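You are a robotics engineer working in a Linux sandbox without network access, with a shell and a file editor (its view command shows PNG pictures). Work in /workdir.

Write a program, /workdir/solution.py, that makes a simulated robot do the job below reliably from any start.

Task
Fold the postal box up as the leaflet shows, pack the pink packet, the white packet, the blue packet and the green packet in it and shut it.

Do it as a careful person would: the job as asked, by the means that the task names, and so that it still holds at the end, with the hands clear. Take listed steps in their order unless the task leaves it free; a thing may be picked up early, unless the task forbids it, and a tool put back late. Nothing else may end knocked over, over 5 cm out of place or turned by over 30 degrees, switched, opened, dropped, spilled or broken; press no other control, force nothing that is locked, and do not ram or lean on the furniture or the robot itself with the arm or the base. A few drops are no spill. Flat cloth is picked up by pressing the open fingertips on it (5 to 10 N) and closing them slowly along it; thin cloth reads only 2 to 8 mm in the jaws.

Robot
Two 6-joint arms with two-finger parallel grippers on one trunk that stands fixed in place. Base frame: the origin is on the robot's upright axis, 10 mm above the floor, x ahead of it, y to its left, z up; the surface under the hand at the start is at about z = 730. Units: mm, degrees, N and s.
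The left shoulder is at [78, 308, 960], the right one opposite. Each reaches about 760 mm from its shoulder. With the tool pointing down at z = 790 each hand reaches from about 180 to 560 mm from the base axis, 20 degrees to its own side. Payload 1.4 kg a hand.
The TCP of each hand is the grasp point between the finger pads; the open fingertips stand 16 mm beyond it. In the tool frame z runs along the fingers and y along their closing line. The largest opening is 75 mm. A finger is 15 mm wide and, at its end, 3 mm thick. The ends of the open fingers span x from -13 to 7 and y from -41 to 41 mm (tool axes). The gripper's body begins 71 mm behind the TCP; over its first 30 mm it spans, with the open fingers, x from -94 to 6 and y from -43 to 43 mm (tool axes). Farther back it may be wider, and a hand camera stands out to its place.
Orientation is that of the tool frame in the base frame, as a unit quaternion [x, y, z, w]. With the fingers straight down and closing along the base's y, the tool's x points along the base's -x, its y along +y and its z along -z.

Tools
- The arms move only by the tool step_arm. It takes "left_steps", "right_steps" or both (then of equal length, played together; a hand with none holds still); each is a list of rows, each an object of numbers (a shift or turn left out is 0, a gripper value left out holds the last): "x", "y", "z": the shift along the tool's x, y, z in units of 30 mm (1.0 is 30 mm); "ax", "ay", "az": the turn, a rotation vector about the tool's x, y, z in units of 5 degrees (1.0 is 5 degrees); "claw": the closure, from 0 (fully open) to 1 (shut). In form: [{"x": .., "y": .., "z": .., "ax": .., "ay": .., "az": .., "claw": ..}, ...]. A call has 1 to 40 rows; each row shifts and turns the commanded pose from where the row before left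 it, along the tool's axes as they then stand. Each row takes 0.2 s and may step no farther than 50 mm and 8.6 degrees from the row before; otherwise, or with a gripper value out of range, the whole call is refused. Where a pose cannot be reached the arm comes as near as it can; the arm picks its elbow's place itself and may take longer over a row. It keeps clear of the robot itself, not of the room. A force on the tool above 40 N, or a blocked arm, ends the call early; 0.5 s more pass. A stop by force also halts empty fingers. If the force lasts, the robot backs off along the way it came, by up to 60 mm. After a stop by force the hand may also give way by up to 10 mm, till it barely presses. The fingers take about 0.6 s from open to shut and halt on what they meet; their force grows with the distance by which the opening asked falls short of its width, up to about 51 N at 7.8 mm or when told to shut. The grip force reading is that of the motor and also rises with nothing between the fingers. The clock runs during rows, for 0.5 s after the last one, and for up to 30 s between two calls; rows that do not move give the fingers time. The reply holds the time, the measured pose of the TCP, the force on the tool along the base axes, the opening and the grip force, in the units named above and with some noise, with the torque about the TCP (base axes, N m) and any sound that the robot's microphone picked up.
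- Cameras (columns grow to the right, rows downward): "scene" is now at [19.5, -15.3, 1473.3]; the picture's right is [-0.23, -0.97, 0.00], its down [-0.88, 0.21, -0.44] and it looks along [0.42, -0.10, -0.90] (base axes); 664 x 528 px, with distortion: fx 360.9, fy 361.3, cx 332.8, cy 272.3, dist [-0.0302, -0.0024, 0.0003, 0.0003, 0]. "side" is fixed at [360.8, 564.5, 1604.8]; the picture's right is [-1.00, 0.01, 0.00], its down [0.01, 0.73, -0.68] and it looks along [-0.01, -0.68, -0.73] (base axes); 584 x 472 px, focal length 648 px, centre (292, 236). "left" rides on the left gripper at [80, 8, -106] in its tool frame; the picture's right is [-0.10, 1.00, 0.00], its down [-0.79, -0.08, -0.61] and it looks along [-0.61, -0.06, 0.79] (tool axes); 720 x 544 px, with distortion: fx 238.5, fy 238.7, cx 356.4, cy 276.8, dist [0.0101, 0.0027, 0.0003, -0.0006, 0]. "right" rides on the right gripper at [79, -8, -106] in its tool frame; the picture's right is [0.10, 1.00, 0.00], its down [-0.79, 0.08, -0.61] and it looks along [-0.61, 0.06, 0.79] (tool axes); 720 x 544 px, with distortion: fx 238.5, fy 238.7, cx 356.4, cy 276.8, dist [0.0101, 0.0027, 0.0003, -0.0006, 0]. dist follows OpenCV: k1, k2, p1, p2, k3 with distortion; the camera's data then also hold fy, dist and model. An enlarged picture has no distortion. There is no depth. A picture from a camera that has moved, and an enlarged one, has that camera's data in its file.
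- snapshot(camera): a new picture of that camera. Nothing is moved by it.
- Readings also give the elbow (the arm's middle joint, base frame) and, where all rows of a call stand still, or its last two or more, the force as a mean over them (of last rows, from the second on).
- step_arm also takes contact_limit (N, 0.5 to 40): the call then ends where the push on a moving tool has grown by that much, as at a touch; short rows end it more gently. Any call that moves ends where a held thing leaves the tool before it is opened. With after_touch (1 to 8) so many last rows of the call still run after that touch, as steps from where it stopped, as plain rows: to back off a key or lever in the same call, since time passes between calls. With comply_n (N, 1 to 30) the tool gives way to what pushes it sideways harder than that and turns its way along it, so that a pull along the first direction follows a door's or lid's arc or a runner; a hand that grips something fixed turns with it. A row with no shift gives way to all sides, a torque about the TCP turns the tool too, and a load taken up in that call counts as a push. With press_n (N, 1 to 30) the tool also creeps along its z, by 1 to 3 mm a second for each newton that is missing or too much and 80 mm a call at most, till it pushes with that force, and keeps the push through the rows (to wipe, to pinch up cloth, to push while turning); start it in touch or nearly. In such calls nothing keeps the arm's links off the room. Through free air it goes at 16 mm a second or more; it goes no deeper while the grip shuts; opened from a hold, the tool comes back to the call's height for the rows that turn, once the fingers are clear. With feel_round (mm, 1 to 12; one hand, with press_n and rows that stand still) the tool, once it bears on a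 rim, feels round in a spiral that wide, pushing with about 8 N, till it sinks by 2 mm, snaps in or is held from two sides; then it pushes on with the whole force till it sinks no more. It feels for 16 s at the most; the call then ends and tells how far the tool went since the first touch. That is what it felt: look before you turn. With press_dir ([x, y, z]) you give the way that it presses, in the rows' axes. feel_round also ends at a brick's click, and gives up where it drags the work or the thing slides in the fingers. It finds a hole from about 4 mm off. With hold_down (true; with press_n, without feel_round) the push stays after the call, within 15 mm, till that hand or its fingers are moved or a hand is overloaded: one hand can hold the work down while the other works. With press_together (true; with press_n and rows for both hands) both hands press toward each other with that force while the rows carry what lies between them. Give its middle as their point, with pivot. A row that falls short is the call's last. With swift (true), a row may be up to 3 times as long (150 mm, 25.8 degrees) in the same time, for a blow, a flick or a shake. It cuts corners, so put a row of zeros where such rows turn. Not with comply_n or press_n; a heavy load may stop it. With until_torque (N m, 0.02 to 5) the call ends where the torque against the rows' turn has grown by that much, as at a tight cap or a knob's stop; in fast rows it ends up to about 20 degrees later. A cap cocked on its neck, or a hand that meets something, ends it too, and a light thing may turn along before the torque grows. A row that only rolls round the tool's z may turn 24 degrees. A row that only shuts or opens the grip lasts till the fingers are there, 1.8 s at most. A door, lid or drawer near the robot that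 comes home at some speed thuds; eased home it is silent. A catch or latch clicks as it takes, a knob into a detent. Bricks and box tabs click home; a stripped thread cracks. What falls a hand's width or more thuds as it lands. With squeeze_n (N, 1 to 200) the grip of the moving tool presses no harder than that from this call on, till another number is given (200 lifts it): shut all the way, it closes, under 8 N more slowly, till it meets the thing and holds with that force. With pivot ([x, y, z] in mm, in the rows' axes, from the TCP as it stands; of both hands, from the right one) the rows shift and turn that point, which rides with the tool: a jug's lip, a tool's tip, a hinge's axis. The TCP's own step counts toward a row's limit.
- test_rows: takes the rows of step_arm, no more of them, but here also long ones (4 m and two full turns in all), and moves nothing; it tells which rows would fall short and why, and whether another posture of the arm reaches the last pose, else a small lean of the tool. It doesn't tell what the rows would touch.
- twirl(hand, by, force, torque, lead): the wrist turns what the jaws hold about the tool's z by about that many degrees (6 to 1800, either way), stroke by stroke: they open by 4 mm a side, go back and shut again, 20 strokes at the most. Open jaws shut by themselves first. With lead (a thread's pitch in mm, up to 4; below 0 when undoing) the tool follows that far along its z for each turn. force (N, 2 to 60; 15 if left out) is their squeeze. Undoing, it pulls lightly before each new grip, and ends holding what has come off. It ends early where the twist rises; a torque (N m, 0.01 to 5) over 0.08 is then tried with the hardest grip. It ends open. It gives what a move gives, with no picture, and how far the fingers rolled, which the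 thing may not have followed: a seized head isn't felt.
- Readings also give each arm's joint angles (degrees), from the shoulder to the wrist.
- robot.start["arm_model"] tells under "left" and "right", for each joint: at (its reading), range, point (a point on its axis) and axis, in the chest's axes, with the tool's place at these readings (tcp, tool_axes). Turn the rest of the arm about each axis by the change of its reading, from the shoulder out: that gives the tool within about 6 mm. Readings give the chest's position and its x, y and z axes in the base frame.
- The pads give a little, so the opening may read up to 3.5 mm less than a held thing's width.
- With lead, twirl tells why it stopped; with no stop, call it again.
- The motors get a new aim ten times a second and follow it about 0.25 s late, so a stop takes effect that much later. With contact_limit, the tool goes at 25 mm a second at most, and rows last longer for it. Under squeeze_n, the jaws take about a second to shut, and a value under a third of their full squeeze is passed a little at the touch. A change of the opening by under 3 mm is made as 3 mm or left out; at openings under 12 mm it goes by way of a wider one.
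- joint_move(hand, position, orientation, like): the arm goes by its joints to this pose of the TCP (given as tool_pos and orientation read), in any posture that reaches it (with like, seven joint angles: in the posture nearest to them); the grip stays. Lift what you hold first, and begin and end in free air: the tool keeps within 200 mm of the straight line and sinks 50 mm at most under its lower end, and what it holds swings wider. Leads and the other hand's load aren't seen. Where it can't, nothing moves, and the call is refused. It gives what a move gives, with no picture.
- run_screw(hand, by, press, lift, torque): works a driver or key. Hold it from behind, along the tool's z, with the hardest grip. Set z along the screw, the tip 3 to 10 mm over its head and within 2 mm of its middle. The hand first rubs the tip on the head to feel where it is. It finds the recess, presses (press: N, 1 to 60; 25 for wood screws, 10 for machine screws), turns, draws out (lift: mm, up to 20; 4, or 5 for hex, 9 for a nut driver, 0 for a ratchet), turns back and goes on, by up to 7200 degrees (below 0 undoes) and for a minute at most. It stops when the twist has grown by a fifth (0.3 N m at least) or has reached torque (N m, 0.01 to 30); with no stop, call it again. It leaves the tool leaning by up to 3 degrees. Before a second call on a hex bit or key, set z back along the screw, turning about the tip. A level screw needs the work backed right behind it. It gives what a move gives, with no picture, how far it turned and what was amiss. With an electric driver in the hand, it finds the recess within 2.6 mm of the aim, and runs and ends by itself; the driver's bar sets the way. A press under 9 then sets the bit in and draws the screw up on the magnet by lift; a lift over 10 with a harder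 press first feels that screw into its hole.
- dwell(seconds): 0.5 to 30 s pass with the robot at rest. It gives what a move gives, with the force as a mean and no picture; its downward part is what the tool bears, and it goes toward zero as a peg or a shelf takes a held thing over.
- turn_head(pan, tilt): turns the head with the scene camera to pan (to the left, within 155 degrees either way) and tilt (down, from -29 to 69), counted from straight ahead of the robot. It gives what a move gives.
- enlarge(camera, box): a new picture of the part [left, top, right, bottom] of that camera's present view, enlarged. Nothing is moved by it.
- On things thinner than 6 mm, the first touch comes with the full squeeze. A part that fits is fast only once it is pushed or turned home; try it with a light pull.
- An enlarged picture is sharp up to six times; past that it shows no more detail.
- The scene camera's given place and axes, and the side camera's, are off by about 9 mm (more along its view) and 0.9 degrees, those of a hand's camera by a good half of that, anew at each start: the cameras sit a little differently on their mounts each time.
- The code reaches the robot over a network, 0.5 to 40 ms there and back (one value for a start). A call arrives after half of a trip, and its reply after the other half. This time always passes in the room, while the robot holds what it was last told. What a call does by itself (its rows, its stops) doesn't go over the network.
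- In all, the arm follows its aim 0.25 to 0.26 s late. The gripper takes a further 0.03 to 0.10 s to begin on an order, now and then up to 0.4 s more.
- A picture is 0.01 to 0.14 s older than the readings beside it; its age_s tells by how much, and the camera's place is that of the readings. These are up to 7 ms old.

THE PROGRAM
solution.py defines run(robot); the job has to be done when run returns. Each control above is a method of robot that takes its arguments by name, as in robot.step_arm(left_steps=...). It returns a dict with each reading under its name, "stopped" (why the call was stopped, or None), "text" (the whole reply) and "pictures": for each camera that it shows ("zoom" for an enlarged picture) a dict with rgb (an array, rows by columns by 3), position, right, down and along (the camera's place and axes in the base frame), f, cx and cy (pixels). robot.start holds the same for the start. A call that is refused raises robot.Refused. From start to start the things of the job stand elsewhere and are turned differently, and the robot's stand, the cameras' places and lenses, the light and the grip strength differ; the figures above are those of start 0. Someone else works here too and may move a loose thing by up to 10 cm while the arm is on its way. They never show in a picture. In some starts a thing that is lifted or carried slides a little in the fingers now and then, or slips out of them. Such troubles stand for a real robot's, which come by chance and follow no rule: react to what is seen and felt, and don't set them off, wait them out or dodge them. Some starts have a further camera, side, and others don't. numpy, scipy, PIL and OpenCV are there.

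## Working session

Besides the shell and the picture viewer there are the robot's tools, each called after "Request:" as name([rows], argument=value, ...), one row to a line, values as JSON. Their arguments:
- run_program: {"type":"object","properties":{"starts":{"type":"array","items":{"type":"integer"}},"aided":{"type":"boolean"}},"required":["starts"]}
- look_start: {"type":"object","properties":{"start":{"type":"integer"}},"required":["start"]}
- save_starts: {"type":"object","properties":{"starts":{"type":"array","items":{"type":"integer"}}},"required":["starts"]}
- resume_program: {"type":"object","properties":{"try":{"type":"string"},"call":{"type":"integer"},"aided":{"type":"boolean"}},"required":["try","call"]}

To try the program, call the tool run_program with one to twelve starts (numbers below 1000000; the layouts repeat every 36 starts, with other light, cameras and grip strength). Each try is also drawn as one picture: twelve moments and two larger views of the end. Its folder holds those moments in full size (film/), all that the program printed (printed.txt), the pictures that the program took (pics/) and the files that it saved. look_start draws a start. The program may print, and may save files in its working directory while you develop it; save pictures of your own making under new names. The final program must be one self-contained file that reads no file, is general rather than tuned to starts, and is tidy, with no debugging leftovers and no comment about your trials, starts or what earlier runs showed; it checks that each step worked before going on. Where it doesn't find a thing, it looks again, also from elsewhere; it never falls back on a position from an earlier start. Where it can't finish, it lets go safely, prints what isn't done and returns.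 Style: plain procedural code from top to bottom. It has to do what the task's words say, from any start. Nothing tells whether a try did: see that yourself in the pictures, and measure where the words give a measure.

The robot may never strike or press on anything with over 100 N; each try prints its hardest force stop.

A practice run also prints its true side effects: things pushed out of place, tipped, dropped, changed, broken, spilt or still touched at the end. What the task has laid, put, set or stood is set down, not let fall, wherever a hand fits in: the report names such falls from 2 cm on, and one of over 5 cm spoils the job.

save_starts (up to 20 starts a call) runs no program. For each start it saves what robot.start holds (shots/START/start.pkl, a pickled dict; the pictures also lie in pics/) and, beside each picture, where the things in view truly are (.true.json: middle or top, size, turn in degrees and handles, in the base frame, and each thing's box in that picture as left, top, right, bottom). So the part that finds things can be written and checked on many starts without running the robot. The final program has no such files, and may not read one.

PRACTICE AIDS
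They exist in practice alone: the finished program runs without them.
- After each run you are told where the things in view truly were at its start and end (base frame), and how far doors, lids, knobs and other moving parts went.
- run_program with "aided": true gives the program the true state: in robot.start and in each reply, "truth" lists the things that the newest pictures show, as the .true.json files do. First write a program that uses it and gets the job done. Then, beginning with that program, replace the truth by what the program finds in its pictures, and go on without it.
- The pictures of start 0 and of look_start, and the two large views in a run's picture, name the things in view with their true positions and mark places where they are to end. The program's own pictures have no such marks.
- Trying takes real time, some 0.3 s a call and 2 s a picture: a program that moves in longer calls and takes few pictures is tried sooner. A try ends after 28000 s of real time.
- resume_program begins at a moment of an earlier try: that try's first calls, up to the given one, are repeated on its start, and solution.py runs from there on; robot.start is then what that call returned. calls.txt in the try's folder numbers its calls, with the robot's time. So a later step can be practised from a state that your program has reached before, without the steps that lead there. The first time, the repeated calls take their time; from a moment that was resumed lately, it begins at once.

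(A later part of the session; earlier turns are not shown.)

Request:
run_program(starts=[20,176,177,236,11,29,30,31,34,35,5,16], aided=true)

```text
start 20: the program ran to its end; ended at 2576 s after 1274 calls; force stops 0; side effects: none; picture: runs/112_start20/film.png
truly, at the start (base frame, mm): postal box middle [524.0, -50.0, 747.0], turned 127.0 degrees; packet middle [617.0, 361.0, 758.0], turned -163.0 degrees; postal box inside top [523.0, -51.0, 748.0], turned 127.0 degrees; packet middle [498.0, 195.0, 755.0], turned 49.0 degrees; packet middle [673.0, 246.0, 756.0], turned -139.0 degrees; packet middle [742.0, 85.0, 759.0], turned 173.0 degrees; postal box right lid wing middle [269.0, -94.0, 747.0], turned to 0.0 degrees (shut 90.0, open 0.0); postal box right back ear middle [353.0, -17.0, 747.0], turned to 0.0 degrees (shut 90.0, open 0.0); postal box lid middle [344.0, -188.0, 747.0], turned to 0.0 degrees (shut 90.0, open 0.0); postal box back wall middle [432.0, -121.0, 747.0], turned to -0.0 degrees (shut 90.0, open 0.0); postal box lid flap middle [260.0, -252.0, 747.0], turned to 0.0 degrees (shut 90.0, open 0.0); postal box right side middle [445.0, 53.0, 747.0], turned to 0.0 degrees (shut 90.0, open 0.0); postal box left lid wing middle [415.0, -286.0, 747.0], turned to 0.0 degrees (shut 90.0, open 0.0); postal box left back ear middle [512.0, -224.0, 747.0], turned to 0.0 degrees (shut 90.0, open 0.0); postal box right front ear middle [538.0, 125.0, 747.0], turned to -0.0 degrees (shut 90.0, open 0.0); postal box left side middle [604.0, -154.0, 747.0], turned to 0.0 degrees (shut 90.0, open 0.0)
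truly, at the end (base frame, mm): postal box middle [465.0, 51.0, 747.0], turned 160.0 degrees; packet middle [432.0, 92.0, 761.0], turned 158.0 degrees; postal box inside top [465.0, 49.0, 748.0], turned 160.0 degrees; packet middle [411.0, 41.0, 758.0], turned -42.0 degrees; packet middle [518.0, 65.0, 759.0], turned 165.0 degrees; packet middle [510.0, 11.0, 762.0], turned -176.0 degrees; plywood divider middle [131.0, -702.0, 804.0], turned -130.0 degrees; plywood divider middle [107.0, -731.0, 804.0], turned -130.0 degrees; plywood divider middle [82.0, -760.0, 804.0], turned -130.0 degrees; divider holder middle [82.0, -760.0, 757.0], turned -130.0 degrees
truly, parts that move: postal box right lid wing turns from 90 (shut) to 0 (open) degrees: 0 at the start, 0 to 172 on the way, 89.7 at the end; postal box right back ear turns from 90 (shut) to 0 (open) degrees: 0 at the start, -6.6 to 163.2 on the way, 88.2 at the end; postal box lid turns from 90 (shut) to 0 (open) degrees: 0 at the start, -0.8 to 84 on the way, 48.9 at the end; postal box back wall turns from 90 (shut) to 0 (open) degrees: -0 at the start, -0.2 to 90.5 on the way, 49.3 at the end; postal box lid flap turns from 90 (shut) to 0 (open) degrees: 0 at the start, 0 to 113.1 on the way, 61.6 at the end; postal box right side turns from 90 (shut) to 0 (open) degrees: 0 at the start, 0 to 137.7 on the way, 91.5 at the end; postal box left lid wing turns from 90 (shut) to 0 (open) degrees: 0 at the start, 0 to 172 on the way, 89.5 at the end; postal box left back ear turns from 90 (shut) to 0 (open) degrees: 0 at the start, -4.9 to 160.7 on the way, 88.1 at the end

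start 176: the program ran to its end; ended at 2433 s after 1203 calls; force stops 1, the hardest at 40 N; side effects: none; picture: runs/112_start176/film.png
truly, at the start (base frame, mm): postal box middle [484.0, -273.0, 749.0], turned -177.0 degrees; packet middle [406.0, 177.0, 761.0], turned 61.0 degrees; postal box inside top [484.0, -275.0, 751.0], turned -177.0 degrees; packet middle [414.0, -19.0, 757.0], turned 80.0 degrees; packet middle [475.0, 67.0, 758.0], turned -33.0 degrees; packet middle [599.0, 100.0, 762.0], turned 126.0 degrees; postal box right front ear middle [348.0, -163.0, 749.0], turned to -0.0 degrees (shut 90.0, open 0.0); postal box right side middle [354.0, -280.0, 749.0], turned to 0.0 degrees (shut 90.0, open 0.0); postal box front wall middle [478.0, -158.0, 749.0], turned to -0.0 degrees (shut 90.0, open 0.0); postal box wall top middle [477.0, -130.0, 749.0], turned to -0.0 degrees (shut 90.0, open 0.0); postal box inner wall middle [475.0, -104.0, 749.0], turned to 0.0 degrees (shut 90.0, open 0.0); link lead middle [498.0, 370.0, 751.0]; postal box right back ear middle [360.0, -395.0, 749.0], turned to 0.0 degrees (shut 90.0, open 0.0); link lead middle [476.0, 257.0, 751.0]; postal box back wall middle [490.0, -389.0, 749.0], turned to -0.0 degrees (shut 90.0, open 0.0); postal box left front ear middle [609.0, -150.0, 749.0], turned to -0.0 degrees (shut 90.0, open 0.0)
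truly, at the end (base frame, mm): postal box middle [412.0, -7.0, 749.0], turned 173.0 degrees; packet middle [373.0, 22.0, 764.0], turned 173.0 degrees; postal box inside top [412.0, -9.0, 751.0], turned 173.0 degrees; packet middle [452.0, 11.0, 760.0], turned -7.0 degrees; packet middle [451.0, -58.0, 761.0], turned -5.0 degrees; packet middle [361.0, -50.0, 765.0], turned 173.0 degrees; link lead middle [498.0, 370.0, 751.0]; link lead middle [476.0, 257.0, 751.0]
truly, parts that move: postal box right front ear turns from 90 (shut) to 0 (open) degrees: -0 at the start, -6.9 to 145.8 on the way, 89.6 at the end; postal box right side turns from 90 (shut) to 0 (open) degrees: 0 at the start, 0 to 137.9 on the way, 89.7 at the end; postal box front wall turns from 90 (shut) to 0 (open) degrees: -0 at the start, -0.1 to 94.3 on the way, 89.5 at the end; postal box wall top turns from 90 (shut) to 0 (open) degrees: -0 at the start, -0.1 to 97.4 on the way, 80.2 at the end; postal box inner wall turns from 90 (shut) to 0 (open) degrees: 0 at the start, 0 to 109.6 on the way, 98.9 at the end; postal box right back ear turns from 90 (shut) to 0 (open) degrees: 0 at the start, -6.9 to 157.3 on the way, 89.4 at the end; postal box back wall turns from 90 (shut) to 0 (open) degrees: -0 at the start, -0.9 to 90.5 on the way, 87.5 at the end; postal box left front ear turns from 90 (shut) to 0 (open) degrees: -0 at the start, -0.4 to 155.4 on the way, 89.6 at the end

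start 177: the program ran to its end; ended at 2698 s after 1245 calls; force stops 0; side effects: none; picture: runs/112_start177/film.png
truly, at the start (base frame, mm): postal box middle [272.0, -282.0, 746.0], turned 96.0 degrees; packet middle [599.0, 2.0, 758.0], turned -99.0 degrees; postal box inside top [271.0, -283.0, 748.0], turned 96.0 degrees; packet middle [476.0, -39.0, 754.0], turned 167.0 degrees; packet middle [591.0, -113.0, 755.0], turned 19.0 degrees; packet middle [559.0, -225.0, 759.0], turned -49.0 degrees; postal box front wall middle [388.0, -271.0, 746.0], turned to -0.0 degrees (shut 90.0, open 0.0); postal box wall top middle [415.0, -269.0, 746.0], turned to -0.0 degrees (shut 90.0, open 0.0); postal box inner wall middle [442.0, -266.0, 746.0], turned to 0.0 degrees (shut 90.0, open 0.0); postal box left side middle [285.0, -413.0, 746.0], turned to 0.0 degrees (shut 90.0, open 0.0); postal box right side middle [260.0, -152.0, 746.0], turned to 0.0 degrees (shut 90.0, open 0.0); postal box left front ear middle [402.0, -401.0, 746.0], turned to -0.0 degrees (shut 90.0, open 0.0); postal box right front ear middle [377.0, -141.0, 746.0], turned to -0.0 degrees (shut 90.0, open 0.0); postal box back wall middle [157.0, -294.0, 746.0], turned to -0.0 degrees (shut 90.0, open 0.0); postal box left back ear middle [170.0, -424.0, 746.0], turned to 0.0 degrees (shut 90.0, open 0.0); postal box right back ear middle [145.0, -164.0, 746.0], turned to 0.0 degrees (shut 90.0, open 0.0)
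truly, at the end (base frame, mm): postal box middle [525.0, -21.0, 746.0], turned 151.0 degrees; packet middle [499.0, 21.0, 761.0], turned 152.0 degrees; postal box inside top [524.0, -22.0, 748.0], turned 151.0 degrees; packet middle [578.0, -17.0, 757.0], turned 151.0 degrees; packet middle [458.0, -41.0, 758.0], turned -28.0 degrees; packet middle [535.0, -98.0, 762.0], turned 150.0 degrees; postal box leaflet middle [488.0, -539.0, 877.0], turned -156.0 degrees
truly, parts that move: postal box front wall turns from 90 (shut) to 0 (open) degrees: -0 at the start, -0.1 to 93.4 on the way, 89.5 at the end; postal box wall top turns from 90 (shut) to 0 (open) degrees: -0 at the start, -0 to 97.5 on the way, 78.3 at the end; postal box inner wall turns from 90 (shut) to 0 (open) degrees: 0 at the start, 0 to 108 on the way, 100.7 at the end; postal box left side turns from 90 (shut) to 0 (open) degrees: 0 at the start, 0 to 138.5 on the way, 89.6 at the end; postal box right side turns from 90 (shut) to 0 (open) degrees: 0 at the start, 0 to 138.8 on the way, 90.5 at the end; postal box left front ear turns from 90 (shut) to 0 (open) degrees: -0 at the start, -8.3 to 146.9 on the way, 89.9 at the end; postal box right front ear turns from 90 (shut) to 0 (open) degrees: -0 at the start, -8.9 to 145.3 on the way, 89.6 at the end; postal box back wall turns from 90 (shut) to 0 (open) degrees: -0 at the start, -0.8 to 90.6 on the way, 87.5 at the end

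start 236: the program ran to its end; ended at 2294 s after 1116 calls; force stops 0; side effects: none; picture: runs/112_start236/film.png
truly, at the start (base frame, mm): postal box middle [524.0, -50.0, 741.0], turned 127.0 degrees; packet middle [617.0, 361.0, 752.0], turned -163.0 degrees; postal box inside top [523.0, -51.0, 742.0], turned 127.0 degrees; packet middle [498.0, 195.0, 749.0], turned 49.0 degrees; packet middle [673.0, 246.0, 750.0], turned -139.0 degrees; packet middle [742.0, 85.0, 753.0], turned 173.0 degrees; postal box right lid wing middle [269.0, -94.0, 741.0], turned to 0.0 degrees (shut 90.0, open 0.0); postal box right back ear middle [353.0, -17.0, 741.0], turned to 0.0 degrees (shut 90.0, open 0.0); postal box lid middle [344.0, -188.0, 741.0], turned to 0.0 degrees (shut 90.0, open 0.0); postal box back wall middle [432.0, -121.0, 741.0], turned to -0.0 degrees (shut 90.0, open 0.0); postal box right side middle [445.0, 53.0, 741.0], turned to 0.0 degrees (shut 90.0, open 0.0); postal box lid flap middle [260.0, -252.0, 741.0], turned to 0.0 degrees (shut 90.0, open 0.0); postal box right front ear middle [538.0, 125.0, 741.0], turned to -0.0 degrees (shut 90.0, open 0.0); postal box left lid wing middle [415.0, -286.0, 741.0], turned to 0.0 degrees (shut 90.0, open 0.0); postal box left back ear middle [512.0, -224.0, 741.0], turned to 0.0 degrees (shut 90.0, open 0.0); postal box front wall middle [616.0, 20.0, 741.0], turned to -0.0 degrees (shut 90.0, open 0.0)
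truly, at the end (base frame, mm): postal box middle [436.0, 17.0, 741.0], turned 167.0 degrees; packet middle [398.0, 50.0, 755.0], turned 167.0 degrees; postal box inside top [436.0, 16.0, 742.0], turned 167.0 degrees; packet middle [381.0, -16.0, 752.0], turned -13.0 degrees; packet middle [484.0, 32.0, 753.0], turned 167.0 degrees; packet middle [474.0, -37.0, 756.0], turned 167.0 degrees; plywood divider middle [131.0, -702.0, 798.0], turned -130.0 degrees; plywood divider middle [107.0, -731.0, 798.0], turned -130.0 degrees; plywood divider middle [82.0, -760.0, 798.0], turned -130.0 degrees
truly, parts that move: postal box right lid wing turns from 90 (shut) to 0 (open) degrees: 0 at the start, 0 to 172 on the way, 91.8 at the end; postal box right back ear turns from 90 (shut) to 0 (open) degrees: 0 at the start, -3 to 156.5 on the way, 89.5 at the end; postal box lid turns from 90 (shut) to 0 (open) degrees: 0 at the start, -0.8 to 91 on the way, 91 at the end; postal box back wall turns from 90 (shut) to 0 (open) degrees: -0 at the start, -4.1 to 90.5 on the way, 88.5 at the end; postal box right side turns from 90 (shut) to 0 (open) degrees: 0 at the start, 0 to 135.9 on the way, 90.3 at the end; postal box lid flap turns from 90 (shut) to 0 (open) degrees: 0 at the start, 0 to 113.4 on the way, 88.8 at the end; postal box right front ear turns from 90 (shut) to 0 (open) degrees: -0 at the start, -3 to 147.2 on the way, 89.6 at the end; postal box left lid wing turns from 90 (shut) to 0 (open) degrees: 0 at the start, 0 to 166.5 on the way, 87.6 at the end

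start 11: the program ran to its end; ended at 2168 s after 1042 calls; force stops 0; side effects: none; picture: runs/112_start11/film.png
truly, at the start (base frame, mm): postal box middle [329.0, -155.0, 737.0], turned 115.0 degrees; packet middle [539.0, 179.0, 749.0], turned 133.0 degrees; postal box inside top [327.0, -155.0, 739.0], turned 115.0 degrees; packet middle [406.0, 126.0, 745.0], turned -132.0 degrees; packet middle [569.0, 66.0, 746.0], turned -167.0 degrees; packet middle [672.0, -32.0, 750.0], turned 108.0 degrees; postal box back wall middle [224.0, -204.0, 737.0], turned to -0.0 degrees (shut 90.0, open 0.0); postal box right side middle [273.0, -36.0, 737.0], turned to 0.0 degrees (shut 90.0, open 0.0); postal box right back ear middle [169.0, -86.0, 737.0], turned to 0.0 degrees (shut 90.0, open 0.0); postal box front wall middle [433.0, -105.0, 737.0], turned to -0.0 degrees (shut 90.0, open 0.0); postal box left side middle [384.0, -273.0, 737.0], turned to 0.0 degrees (shut 90.0, open 0.0); postal box wall top middle [458.0, -94.0, 737.0], turned to -0.0 degrees (shut 90.0, open 0.0); postal box left back ear middle [280.0, -322.0, 737.0], turned to 0.0 degrees (shut 90.0, open 0.0); postal box right front ear middle [379.0, 14.0, 737.0], turned to -0.0 degrees (shut 90.0, open 0.0); postal box inner wall middle [482.0, -82.0, 737.0], turned to 0.0 degrees (shut 90.0, open 0.0); postal box lid middle [124.0, -251.0, 737.0], turned to 0.0 degrees (shut 90.0, open 0.0)
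truly, at the end (base frame, mm): postal box middle [452.0, 95.0, 737.0], turned 166.0 degrees; packet middle [414.0, 132.0, 752.0], turned 163.0 degrees; postal box inside top [452.0, 93.0, 739.0], turned 166.0 degrees; packet middle [497.0, 110.0, 748.0], turned 166.0 degrees; packet middle [398.0, 63.0, 749.0], turned 167.0 degrees; packet middle [489.0, 40.0, 753.0], turned 166.0 degrees; postal box leaflet middle [562.0, -405.0, 868.0], turned -139.0 degrees; postal box right front ear middle [398.0, 199.0, 761.0], turned to 89.6 degrees (shut 90.0, open 0.0)
truly, parts that move: postal box back wall turns from 90 (shut) to 0 (open) degrees: -0 at the start, -0.9 to 90.5 on the way, 88.8 at the end; postal box right side turns from 90 (shut) to 0 (open) degrees: 0 at the start, 0 to 139.5 on the way, 89.7 at the end; postal box right back ear turns from 90 (shut) to 0 (open) degrees: 0 at the start, -10.4 to 157.6 on the way, 89.5 at the end; postal box front wall turns from 90 (shut) to 0 (open) degrees: -0 at the start, -0.1 to 92.6 on the way, 89.5 at the end; postal box left side turns from 90 (shut) to 0 (open) degrees: 0 at the start, 0 to 139.8 on the way, 89.1 at the end; postal box wall top turns from 90 (shut) to 0 (open) degrees: -0 at the start, -0 to 97.9 on the way, 79.5 at the end; postal box left back ear turns from 90 (shut) to 0 (open) degrees: 0 at the start, -10.9 to 156.5 on the way, 89.5 at the end; postal box right front ear turns from 90 (shut) to 0 (open) degrees: -0 at the start, -10.4 to 147.2 on the way, 89.6 at the end

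start 29: the program ran to its end; ended at 2294 s after 1085 calls; force stops 0; side effects: none; picture: runs/112_start29/film.png
truly, at the start (base frame, mm): postal box middle [346.0, -212.0, 738.0], turned 111.0 degrees; packet middle [551.0, 92.0, 750.0], turned 16.0 degrees; postal box inside top [345.0, -213.0, 740.0], turned 111.0 degrees; packet middle [683.0, 131.0, 747.0], turned 155.0 degrees; packet middle [611.0, 17.0, 748.0], turned -52.0 degrees; packet middle [669.0, -116.0, 751.0], turned -153.0 degrees; postal box back wall middle [238.0, -254.0, 738.0], turned to -0.0 degrees (shut 90.0, open 0.0); postal box left side middle [394.0, -334.0, 738.0], turned to 0.0 degrees (shut 90.0, open 0.0); postal box right side middle [298.0, -90.0, 738.0], turned to 0.0 degrees (shut 90.0, open 0.0); postal box front wall middle [454.0, -170.0, 738.0], turned to -0.0 degrees (shut 90.0, open 0.0); postal box left back ear middle [286.0, -375.0, 738.0], turned to 0.0 degrees (shut 90.0, open 0.0); postal box right back ear middle [191.0, -133.0, 738.0], turned to 0.0 degrees (shut 90.0, open 0.0); postal box wall top middle [479.0, -160.0, 738.0], turned to -0.0 degrees (shut 90.0, open 0.0); postal box lid middle [135.0, -295.0, 738.0], turned to 0.0 degrees (shut 90.0, open 0.0); postal box left front ear middle [503.0, -291.0, 738.0], turned to -0.0 degrees (shut 90.0, open 0.0); postal box right front ear middle [408.0, -48.0, 738.0], turned to -0.0 degrees (shut 90.0, open 0.0)
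truly, at the end (base frame, mm): postal box middle [366.0, -66.0, 738.0], turned 169.0 degrees; packet middle [329.0, -34.0, 753.0], turned -10.0 degrees; postal box inside top [365.0, -68.0, 740.0], turned 169.0 degrees; packet middle [312.0, -103.0, 750.0], turned 170.0 degrees; packet middle [412.0, -52.0, 751.0], turned -11.0 degrees; packet middle [409.0, -116.0, 754.0], turned 169.0 degrees; postal box leaflet middle [592.0, -386.0, 870.0], turned -136.0 degrees
truly, parts that move: postal box back wall turns from 90 (shut) to 0 (open) degrees: -0 at the start, -1 to 90.5 on the way, 89.3 at the end; postal box left side turns from 90 (shut) to 0 (open) degrees: 0 at the start, 0 to 138.4 on the way, 89.2 at the end; postal box right side turns from 90 (shut) to 0 (open) degrees: 0 at the start, 0 to 138.5 on the way, 90.4 at the end; postal box front wall turns from 90 (shut) to 0 (open) degrees: -0 at the start, -0.1 to 93.4 on the way, 89.5 at the end; postal box left back ear turns from 90 (shut) to 0 (open) degrees: 0 at the start, -8 to 158.2 on the way, 89.5 at the end; postal box right back ear turns from 90 (shut) to 0 (open) degrees: 0 at the start, -8.2 to 157.5 on the way, 89.5 at the end; postal box wall top turns from 90 (shut) to 0 (open) degrees: -0 at the start, -0 to 97.8 on the way, 79.5 at the end; postal box lid turns from 90 (shut) to 0 (open) degrees: 0 at the start, -1.5 to 91.1 on the way, 91.1 at the end

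start 30: the program ran to its end; ended at 2259 s after 1074 calls; force stops 1, the hardest at 40 N; side effects: none; picture: runs/112_start30/film.png
truly, at the start (base frame, mm): postal box middle [314.0, -163.0, 737.0], turned 108.0 degrees; packet middle [587.0, -3.0, 749.0], turned -81.0 degrees; postal box inside top [313.0, -163.0, 739.0], turned 108.0 degrees; packet middle [461.0, 83.0, 745.0], turned -144.0 degrees; packet middle [597.0, 158.0, 746.0], turned 93.0 degrees; packet middle [682.0, 81.0, 750.0], turned -170.0 degrees; postal box right side middle [273.0, -39.0, 737.0], turned to 0.0 degrees (shut 90.0, open 0.0); postal box right back ear middle [164.0, -75.0, 737.0], turned to 0.0 degrees (shut 90.0, open 0.0); postal box back wall middle [205.0, -199.0, 737.0], turned to -0.0 degrees (shut 90.0, open 0.0); postal box right front ear middle [385.0, -2.0, 737.0], turned to -0.0 degrees (shut 90.0, open 0.0); postal box front wall middle [424.0, -126.0, 737.0], turned to -0.0 degrees (shut 90.0, open 0.0); postal box wall top middle [450.0, -118.0, 737.0], turned to -0.0 degrees (shut 90.0, open 0.0); postal box lid middle [100.0, -234.0, 737.0], turned to 0.0 degrees (shut 90.0, open 0.0); postal box left side middle [356.0, -287.0, 737.0], turned to 0.0 degrees (shut 90.0, open 0.0); postal box left back ear middle [246.0, -323.0, 737.0], turned to 0.0 degrees (shut 90.0, open 0.0); postal box inner wall middle [476.0, -109.0, 737.0], turned to 0.0 degrees (shut 90.0, open 0.0)
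truly, at the end (base frame, mm): postal box middle [411.0, -42.0, 737.0], turned 162.0 degrees; packet middle [439.0, -103.0, 752.0], turned 162.0 degrees; postal box inside top [411.0, -44.0, 739.0], turned 162.0 degrees; packet middle [457.0, -36.0, 748.0], turned 161.0 degrees; packet middle [357.0, -73.0, 749.0], turned -19.0 degrees; packet middle [384.0, -13.0, 753.0], turned 162.0 degrees; postal box leaflet middle [521.0, -448.0, 868.0], turned -126.0 degrees
truly, parts that move: postal box right side turns from 90 (shut) to 0 (open) degrees: 0 at the start, 0 to 139.1 on the way, 90.1 at the end; postal box right back ear turns from 90 (shut) to 0 (open) degrees: 0 at the start, -9.4 to 156.4 on the way, 89.4 at the end; postal box back wall turns from 90 (shut) to 0 (open) degrees: -0 at the start, -1.2 to 90.5 on the way, 87.5 at the end; postal box right front ear turns from 90 (shut) to 0 (open) degrees: -0 at the start, -9.5 to 146.5 on the way, 89.6 at the end; postal box front wall turns from 90 (shut) to 0 (open) degrees: -0 at the start, -0.1 to 95.6 on the way, 89.5 at the end; postal box wall top turns from 90 (shut) to 0 (open) degrees: -0 at the start, -0 to 98 on the way, 79.8 at the end; postal box lid turns from 90 (shut) to 0 (open) degrees: 0 at the start, -0.7 to 94.7 on the way, 94.7 at the end; postal box left side turns from 90 (shut) to 0 (open) degrees: 0 at the start, 0 to 137.9 on the way, 89.6 at the end

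start 31: the program ran to its end; ended at 2478 s after 1117 calls; force stops 0; side effects: none; picture: runs/112_start31/film.png
truly, at the start (base frame, mm): postal box middle [412.0, -137.0, 732.0], turned 127.0 degrees; packet middle [531.0, 215.0, 743.0], turned -80.0 degrees; postal box inside top [411.0, -138.0, 733.0], turned 127.0 degrees; packet middle [673.0, 208.0, 740.0], turned 134.0 degrees; packet middle [408.0, 155.0, 741.0], turned 55.0 degrees; packet middle [688.0, 22.0, 744.0], turned 27.0 degrees; postal box back wall middle [319.0, -206.0, 732.0], turned to -0.0 degrees (shut 90.0, open 0.0); postal box right back ear middle [242.0, -101.0, 732.0], turned to 0.0 degrees (shut 90.0, open 0.0); postal box right side middle [334.0, -32.0, 732.0], turned to 0.0 degrees (shut 90.0, open 0.0); postal box left back ear middle [397.0, -311.0, 732.0], turned to 0.0 degrees (shut 90.0, open 0.0); postal box right front ear middle [429.0, 37.0, 732.0], turned to -0.0 degrees (shut 90.0, open 0.0); postal box left side middle [490.0, -243.0, 732.0], turned to 0.0 degrees (shut 90.0, open 0.0); postal box lid middle [230.0, -272.0, 732.0], turned to 0.0 degrees (shut 90.0, open 0.0); postal box front wall middle [505.0, -69.0, 732.0], turned to -0.0 degrees (shut 90.0, open 0.0); postal box right lid wing middle [156.0, -177.0, 732.0], turned to 0.0 degrees (shut 90.0, open 0.0); postal box left lid wing middle [300.0, -371.0, 732.0], turned to 0.0 degrees (shut 90.0, open 0.0)
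truly, at the end (base frame, mm): postal box middle [425.0, 20.0, 732.0], turned 166.0 degrees; packet middle [386.0, 55.0, 746.0], turned -13.0 degrees; postal box inside top [424.0, 18.0, 733.0], turned 166.0 degrees; packet middle [376.0, -13.0, 743.0], turned 156.0 degrees; packet middle [454.0, -31.0, 744.0], turned -14.0 degrees; packet middle [475.0, 34.0, 747.0], turned -18.0 degrees; postal box leaflet middle [539.0, -403.0, 863.0], turned -133.0 degrees; plywood divider middle [58.0, -731.0, 789.0], turned -128.0 degrees; plywood divider middle [35.0, -761.0, 789.0], turned -128.0 degrees
truly, parts that move: postal box back wall turns from 90 (shut) to 0 (open) degrees: -0 at the start, -2.1 to 90.5 on the way, 87.4 at the end; postal box right back ear turns from 90 (shut) to 0 (open) degrees: 0 at the start, -8 to 156.6 on the way, 89.4 at the end; postal box right side turns from 90 (shut) to 0 (open) degrees: 0 at the start, 0 to 138.4 on the way, 90.2 at the end; postal box left back ear turns from 90 (shut) to 0 (open) degrees: 0 at the start, -1 to 155 on the way, 89.4 at the end; postal box right front ear turns from 90 (shut) to 0 (open) degrees: -0 at the start, -8 to 146.2 on the way, 89.6 at the end; postal box left side turns from 90 (shut) to 0 (open) degrees: 0 at the start, 0 to 134.7 on the way, 89.4 at the end; postal box lid turns from 90 (shut) to 0 (open) degrees: 0 at the start, -1.5 to 93.9 on the way, 93.9 at the end; postal box front wall turns from 90 (shut) to 0 (open) degrees: -0 at the start, -0 to 93.8 on the way, 89.5 at the end

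start 34: the program ran to its end; ended at 2174 s after 1044 calls; force stops 0; side effects: none; picture: runs/112_start34/film.png
truly, at the start (base frame, mm): postal box middle [356.0, -210.0, 749.0], turned 149.0 degrees; packet middle [297.0, 205.0, 760.0], turned -127.0 degrees; postal box inside top [355.0, -211.0, 750.0], turned 149.0 degrees; packet middle [344.0, 87.0, 757.0], turned -163.0 degrees; packet middle [514.0, 138.0, 758.0], turned -133.0 degrees; packet middle [407.0, 184.0, 761.0], turned -130.0 degrees; postal box right side middle [244.0, -142.0, 749.0], turned to 0.0 degrees (shut 90.0, open 0.0); postal box right front ear middle [305.0, -42.0, 749.0], turned to 0.0 degrees (shut 90.0, open 0.0); postal box front wall middle [416.0, -111.0, 749.0], turned to -0.0 degrees (shut 90.0, open 0.0); link lead middle [367.0, 304.0, 750.0]; postal box wall top middle [430.0, -88.0, 749.0], turned to -0.0 degrees (shut 90.0, open 0.0); postal box right back ear middle [184.0, -241.0, 749.0], turned to 0.0 degrees (shut 90.0, open 0.0); link plug middle [469.0, 268.0, 754.0], turned -95.0 degrees; postal box back wall middle [296.0, -309.0, 749.0], turned to -0.0 degrees (shut 90.0, open 0.0); postal box inner wall middle [444.0, -65.0, 749.0], turned to -0.0 degrees (shut 90.0, open 0.0); link plug middle [474.0, 320.0, 754.0], turned -95.0 degrees
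truly, at the end (base frame, mm): postal box middle [429.0, -21.0, 749.0], turned -168.0 degrees; packet middle [372.0, -7.0, 763.0], turned 12.0 degrees; postal box inside top [429.0, -23.0, 750.0], turned -168.0 degrees; packet middle [393.0, -79.0, 760.0], turned -168.0 degrees; packet middle [470.0, 15.0, 761.0], turned -168.0 degrees; packet middle [486.0, -52.0, 764.0], turned -169.0 degrees; link lead middle [378.0, 418.0, 750.0]; link lead middle [367.0, 304.0, 750.0]; link plug middle [484.0, 434.0, 754.0], turned -95.0 degrees; link plug middle [480.0, 382.0, 754.0], turned -95.0 degrees; link plug middle [474.0, 320.0, 754.0], turned -95.0 degrees; link plug middle [469.0, 268.0, 754.0], turned -95.0 degrees
truly, parts that move: postal box right side turns from 90 (shut) to 0 (open) degrees: 0 at the start, 0 to 138.3 on the way, 90.3 at the end; postal box right front ear turns from 90 (shut) to 0 (open) degrees: 0 at the start, -7.9 to 147.7 on the way, 89.6 at the end; postal box front wall turns from 90 (shut) to 0 (open) degrees: -0 at the start, -7.7 to 93.1 on the way, 89.5 at the end; postal box wall top turns from 90 (shut) to 0 (open) degrees: -0 at the start, -0 to 93.9 on the way, 79.6 at the end; postal box right back ear turns from 90 (shut) to 0 (open) degrees: 0 at the start, -7.9 to 151.9 on the way, 89.4 at the end; postal box back wall turns from 90 (shut) to 0 (open) degrees: -0 at the start, -0.4 to 90.5 on the way, 87 at the end; postal box inner wall turns from 90 (shut) to 0 (open) degrees: -0 at the start, -0 to 108.6 on the way, 99.4 at the end; postal box left side turns from 90 (shut) to 0 (open) degrees: 0 at the start, 0 to 137.4 on the way, 88.7 at the end

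start 35: the program ran to its end; ended at 2605 s after 1221 calls; force stops 0; side effects: none; picture: runs/112_start35/film.png
truly, at the start (base frame, mm): postal box middle [433.0, 1.0, 733.0], turned 128.0 degrees; packet middle [567.0, 351.0, 745.0], turned 90.0 degrees; postal box inside top [432.0, 0.0, 735.0], turned 128.0 degrees; packet middle [497.0, 254.0, 741.0], turned -59.0 degrees; packet middle [619.0, 264.0, 742.0], turned -16.0 degrees; packet middle [656.0, 147.0, 746.0], turned -79.0 degrees; postal box left lid wing middle [328.0, -236.0, 733.0], turned to 0.0 degrees (shut 90.0, open 0.0); postal box lid flap middle [172.0, -205.0, 733.0], turned to 0.0 degrees (shut 90.0, open 0.0); postal box right side middle [352.0, 104.0, 733.0], turned to 0.0 degrees (shut 90.0, open 0.0); postal box right front ear middle [444.0, 176.0, 733.0], turned to -0.0 degrees (shut 90.0, open 0.0); postal box left back ear middle [424.0, -173.0, 733.0], turned to 0.0 degrees (shut 90.0, open 0.0); postal box lid middle [255.0, -139.0, 733.0], turned to 0.0 degrees (shut 90.0, open 0.0); postal box right back ear middle [262.0, 32.0, 733.0], turned to 0.0 degrees (shut 90.0, open 0.0); postal box back wall middle [342.0, -71.0, 733.0], turned to -0.0 degrees (shut 90.0, open 0.0); postal box front wall middle [524.0, 73.0, 733.0], turned to -0.0 degrees (shut 90.0, open 0.0); plywood divider middle [34.0, -673.0, 790.0], turned -131.0 degrees
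truly, at the end (base frame, mm): postal box middle [487.0, -30.0, 733.0], turned 148.0 degrees; packet middle [545.0, -58.0, 748.0], turned -45.0 degrees; postal box inside top [486.0, -32.0, 735.0], turned 148.0 degrees; packet middle [457.0, 13.0, 744.0], turned -32.0 degrees; packet middle [422.0, -47.0, 745.0], turned -33.0 degrees; packet middle [500.0, -96.0, 749.0], turned -32.0 degrees; plywood divider middle [34.0, -673.0, 790.0], turned -131.0 degrees; plywood divider middle [9.0, -702.0, 790.0], turned -131.0 degrees; plywood divider middle [-15.0, -731.0, 790.0], turned -131.0 degrees
truly, parts that move: postal box left lid wing turns from 90 (shut) to 0 (open) degrees: 0 at the start, 0 to 171.8 on the way, 89.6 at the end; postal box lid flap turns from 90 (shut) to 0 (open) degrees: 0 at the start, 0 to 111.1 on the way, 85.9 at the end; postal box right side turns from 90 (shut) to 0 (open) degrees: 0 at the start, 0 to 137.5 on the way, 89.6 at the end; postal box right front ear turns from 90 (shut) to 0 (open) degrees: -0 at the start, -6.2 to 146.3 on the way, 89.6 at the end; postal box left back ear turns from 90 (shut) to 0 (open) degrees: 0 at the start, -0.2 to 160.6 on the way, 89.4 at the end; postal box lid turns from 90 (shut) to 0 (open) degrees: 0 at the start, -1.8 to 93.8 on the way, 93.8 at the end; postal box right back ear turns from 90 (shut) to 0 (open) degrees: 0 at the start, -6.2 to 156.8 on the way, 89.4 at the end; postal box back wall turns from 90 (shut) to 0 (open) degrees: -0 at the start, -0.6 to 90.5 on the way, 87.4 at the end

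start 5: the program ran to its end; ended at 1891 s after 929 calls; force stops 3, the hardest at 51 N; side effects: none; picture: runs/112_start5/film.png
truly, at the start (base frame, mm): postal box middle [381.0, -161.0, 745.0], turned 140.0 degrees; packet middle [570.0, 20.0, 756.0], turned -130.0 degrees; postal box inside top [380.0, -163.0, 746.0], turned 140.0 degrees; packet middle [583.0, 258.0, 753.0], turned -56.0 degrees; packet middle [585.0, 146.0, 754.0], turned -4.0 degrees; packet middle [702.0, -26.0, 757.0], turned -122.0 degrees; postal box back wall middle [307.0, -250.0, 745.0], turned to -0.0 degrees (shut 90.0, open 0.0); postal box right side middle [281.0, -77.0, 745.0], turned to 0.0 degrees (shut 90.0, open 0.0); postal box left side middle [481.0, -246.0, 745.0], turned to 0.0 degrees (shut 90.0, open 0.0); postal box right back ear middle [207.0, -165.0, 745.0], turned to 0.0 degrees (shut 90.0, open 0.0); postal box front wall middle [456.0, -73.0, 745.0], turned to -0.0 degrees (shut 90.0, open 0.0); postal box left back ear middle [407.0, -334.0, 745.0], turned to 0.0 degrees (shut 90.0, open 0.0); postal box wall top middle [473.0, -52.0, 745.0], turned to -0.0 degrees (shut 90.0, open 0.0); postal box lid middle [235.0, -334.0, 745.0], turned to 0.0 degrees (shut 90.0, open 0.0); postal box right front ear middle [357.0, 13.0, 745.0], turned to -0.0 degrees (shut 90.0, open 0.0); postal box left front ear middle [557.0, -156.0, 745.0], turned to -0.0 degrees (shut 90.0, open 0.0)
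truly, at the end (base frame, mm): postal box middle [390.0, -6.0, 745.0], turned 167.0 degrees; packet middle [335.0, -660.0, 756.0], turned 128.0 degrees; postal box inside top [390.0, -7.0, 746.0], turned 167.0 degrees; packet middle [583.0, 258.0, 753.0], turned -56.0 degrees; packet middle [585.0, 146.0, 754.0], turned -4.0 degrees; packet middle [702.0, -26.0, 757.0], turned -122.0 degrees; postal box lid flap middle [318.0, -330.0, 745.0], turned to 0.1 degrees (shut 90.0, open 0.0); postal box leaflet middle [538.0, -430.0, 876.0], turned -131.0 degrees; postal box lid middle [341.0, -227.0, 745.0], turned to -0.0 degrees (shut 90.0, open 0.0); postal box right lid wing middle [223.0, -203.0, 745.0], turned to 0.1 degrees (shut 90.0, open 0.0); postal box left lid wing middle [458.0, -256.0, 745.0], turned to 0.1 degrees (shut 90.0, open 0.0)
truly, parts that move: postal box back wall turns from 90 (shut) to 0 (open) degrees: -0 at the start, -1 to 6.4 on the way, 0 at the end; postal box right side turns from 90 (shut) to 0 (open) degrees: 0 at the start, 0 to 138.6 on the way, 82.1 at the end; postal box left side turns from 90 (shut) to 0 (open) degrees: 0 at the start, 0 to 136.8 on the way, 80.5 at the end; postal box right back ear turns from 90 (shut) to 0 (open) degrees: 0 at the start, -8.5 to 157.4 on the way, 83.4 at the end; postal box front wall turns from 90 (shut) to 0 (open) degrees: -0 at the start, -0.1 to 93.7 on the way, 51 at the end; postal box left back ear turns from 90 (shut) to 0 (open) degrees: 0 at the start, -4.8 to 159.2 on the way, 83.5 at the end; postal box wall top turns from 90 (shut) to 0 (open) degrees: -0 at the start, -0 to 60 on the way, 33.6 at the end; postal box lid turns from 90 (shut) to 0 (open) degrees: 0 at the start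, -0.1 to 1.1 on the way, -0 at the end

start 16: the program ran to its end; ended at 2302 s after 1121 calls; force stops 2, the hardest at 40 N; side effects: none; picture: runs/112_start16/film.png
truly, at the start (base frame, mm): postal box middle [444.0, -129.0, 751.0], turned 110.0 degrees; packet middle [674.0, 49.0, 763.0], turned -99.0 degrees; postal box inside top [443.0, -130.0, 753.0], turned 110.0 degrees; packet middle [516.0, 140.0, 760.0], turned 153.0 degrees; packet middle [631.0, 129.0, 761.0], turned 35.0 degrees; packet middle [607.0, 229.0, 764.0], turned 1.0 degrees; postal box back wall middle [336.0, -170.0, 751.0], turned to -0.0 degrees (shut 90.0, open 0.0); postal box right back ear middle [291.0, -47.0, 751.0], turned to 0.0 degrees (shut 90.0, open 0.0); postal box lid middle [232.0, -208.0, 751.0], turned to 0.0 degrees (shut 90.0, open 0.0); postal box right lid wing middle [187.0, -96.0, 751.0], turned to 0.0 degrees (shut 90.0, open 0.0); postal box right side middle [399.0, -7.0, 751.0], turned to 0.0 degrees (shut 90.0, open 0.0); postal box left back ear middle [381.0, -292.0, 751.0], turned to 0.0 degrees (shut 90.0, open 0.0); postal box left lid wing middle [271.0, -322.0, 751.0], turned to 0.0 degrees (shut 90.0, open 0.0); postal box lid flap middle [132.0, -245.0, 751.0], turned to 0.0 degrees (shut 90.0, open 0.0); postal box left side middle [489.0, -252.0, 751.0], turned to 0.0 degrees (shut 90.0, open 0.0); postal box front wall middle [553.0, -89.0, 751.0], turned to -0.0 degrees (shut 90.0, open 0.0)
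truly, at the end (base frame, mm): postal box middle [451.0, 43.0, 751.0], turned 164.0 degrees; packet middle [500.0, 55.0, 766.0], turned -14.0 degrees; postal box inside top [450.0, 41.0, 753.0], turned 164.0 degrees; packet middle [411.0, 74.0, 763.0], turned 164.0 degrees; packet middle [481.0, -14.0, 764.0], turned -15.0 degrees; packet middle [398.0, 10.0, 767.0], turned -16.0 degrees
truly, parts that move: postal box back wall turns from 90 (shut) to 0 (open) degrees: -0 at the start, -3.1 to 90.5 on the way, 90.2 at the end; postal box right back ear turns from 90 (shut) to 0 (open) degrees: 0 at the start, -10.4 to 152.4 on the way, 89.7 at the end; postal box lid turns from 90 (shut) to 0 (open) degrees: 0 at the start, -1.5 to 91.1 on the way, 91.1 at the end; postal box right lid wing turns from 90 (shut) to 0 (open) degrees: 0 at the start, 0 to 172 on the way, 89.9 at the end; postal box right side turns from 90 (shut) to 0 (open) degrees: 0 at the start, 0 to 139.5 on the way, 89.3 at the end; postal box left back ear turns from 90 (shut) to 0 (open) degrees: 0 at the start, -7 to 157.6 on the way, 89.7 at the end; postal box left lid wing turns from 90 (shut) to 0 (open) degrees: 0 at the start, 0 to 172 on the way, 91.5 at the end; postal box lid flap turns from 90 (shut) to 0 (open) degrees: 0 at the start, 0 to 111.6 on the way, 89.2 at the end
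```

```bash
cd /workdir; cp -r src dev/src_112; for s in 20 176 177 236 11 29 30 31 34 35 5 16; do echo $s $(grep -E 'GIVEUP|DONE' runs/112_start$s/o.txt | tail -1) shuts $(grep -c ' shut ' runs/112_start$s/o.txt); done; dev/s 112 5 200; dev/s 112 20 1000; df -h /workdir | tail -1
```

```text
20 [1274] GIVEUP the lid does not stay shut shuts 4
176 [1203] DONE 9 shut the lid 2960 shuts 2
177 [1245] DONE 9 shut the lid 3298 shuts 2
236 [1116] DONE 9 shut the lid 2865 shuts 2
11 [1042] DONE 9 shut the lid 2804 shuts 2
29 [1085] DONE 9 shut the lid 2981 shuts 2
30 [1074] DONE 9 shut the lid 2902 shuts 2
31 [1117] DONE 9 shut the lid 3109 shuts 2
34 [1044] DONE 9 shut the lid 2754 shuts 2
35 [1221] DONE 9 shut the lid 3219 shuts 2
5 [929] GIVEUP the front wall's tabs do not lock shuts 0
16 [1121] DONE 9 shut the lid 2906 shuts 2
112_start5 RS 81; liftR36 LS 14; liftR39 LS 21; liftR46 LS 31/36; nipR59 LS 60; nipR59 LS 82; <0@295 473s>
 place[350 -30 78] 32 aside pink [561 29 52] right [590 -80 22] 26 there pink [8 -9 -0]  grip pink right 25 43 way 12 19 put pink 43 [-1 2 2] tow LS 82; leadL47 LFE 77;  leadL54 RFE 77;  pushR44 LBE 85;  place[450 -70 54] 34 aside pink [593 -77 31] right [320 -650 -53] 19 there pink [5 -1 1]  grip pink right 19 43 way 75 81 put pink 43 [4 0 5] tow LS 82; tow RS 81; leadL52 RBE 82; <4@446 1118s>
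 liftL47 inner 14; pushL10 STOPPED@468 stopped in row 3 right hand: the force on the tool passed its limit at 40 N the readings a front 43/47 top 34/1 inner 18/22; leadL27 front 15 top 34/0 inner 18; pushL44 front 15 top 15/0 inner 19; pushL44 front 50 inner 20; leadL30 front 28 top 46/21 inner 19/42; rollL38 STOPPED@613 out of reach approached as far as the arm can: row 1 row 1: the arm cant take that pose fr seat 14 2 53 seat 14 0 58 STOPPED@630 out of reach approached as far as the arm can: row 1 row 1: the arm cant take that pose fr seat 14 1 59 seat 14 1 58 front 46/51 top 58/34 inner 49/72 RFE 92/81 LFE 93/80; rollL34 STOPPED@685 stopped in row 7 left hand: the force on the tool passed its limit at 51 N the readings ar seat 15 8 53 seat 14 0 59 STOPPED@697 out of reach approached as far as the arm can: row 1 row 1: the arm cant take that pose fr seat 14 0 58 seat 15 1 56 front 48 top 58/34 inner 48/72 RFE 93/81 LFE 93/80; rollL18 seat 14 1 58 STOPPED@755 out of reach approached as far as the arm can: row 1 row 1: the arm cant take that pose fr seat 14 1 59 seat 15 1 58 seat 14 1 59 front 47/51 top 58/34 inner 49/72 RFE 93/81 LFE 93/80; place[390 10 78] 36 tow  RS 81; rollL37 seat 14 1 54 seat 14 1 55 seat 13 1 59 seat 14 2 56 front 47/51 top 58/34 inner 49/73 RFE 93/81 LFE 93/80; rollL38 STOPPED@893 stopped in row 8 left hand: the force on the tool passed its limit at 45 N the readings ar seat 15 5 55 seat 15 1 59 seat 13 1 59 seat 14 1 59 front 47/51 top 58/34 inner 50/73 RFE 93/81 LFE 93/80; GIVEUP@929 the front walls tabs do not lock
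112_start20 back 30 lid 1; <7@1005 2541s>
 back 30; there pink [7 0 -4]  grip pink left 54 44 way 43 67 put pink 44 [1 1 1] back 30; back 31; there white [-3 2 178]  grip white left 29 42 way 40 74 put white 42 [2 -0 2] back 31; back 33; place[457 -180 64] -104 fetch blue [689 248 38] left [610 240 -6] 39 there blue [-5 1 2]  grip blue left 39 46 way 32 27 put blue 46 [-1 3 -4] back 32; place[430 -30 78] 35 tow RS 89; there blue [7 1 -1]  grip blue left 40 45 way 26 67 put blue 45 [1 1 1] back 30; back 30; place[432 -29 77] -100 fetch green [749 85 172] left [600 240 -6] -15 there green [2 -4 -1]  grip green left -14 41 way 45 31 put green 41 [0 0 -0] back 30; there green [3 1 -0]  grip green left 36 41 way 31 67 put green 41 [2 -1 1] back 30; faint scene green 54  shutR40 back 50 lid 46 flap 60; shutR50 back 53/60 lid 49 flap 61; shutR49 back 53/60 lid 49/55 flap 61; shutR49 back 50 lid 48 flap 75/62; GIVEUP@1274 the lid does not stay shut
/dev/vda        252G   19G   63G  23% /
```

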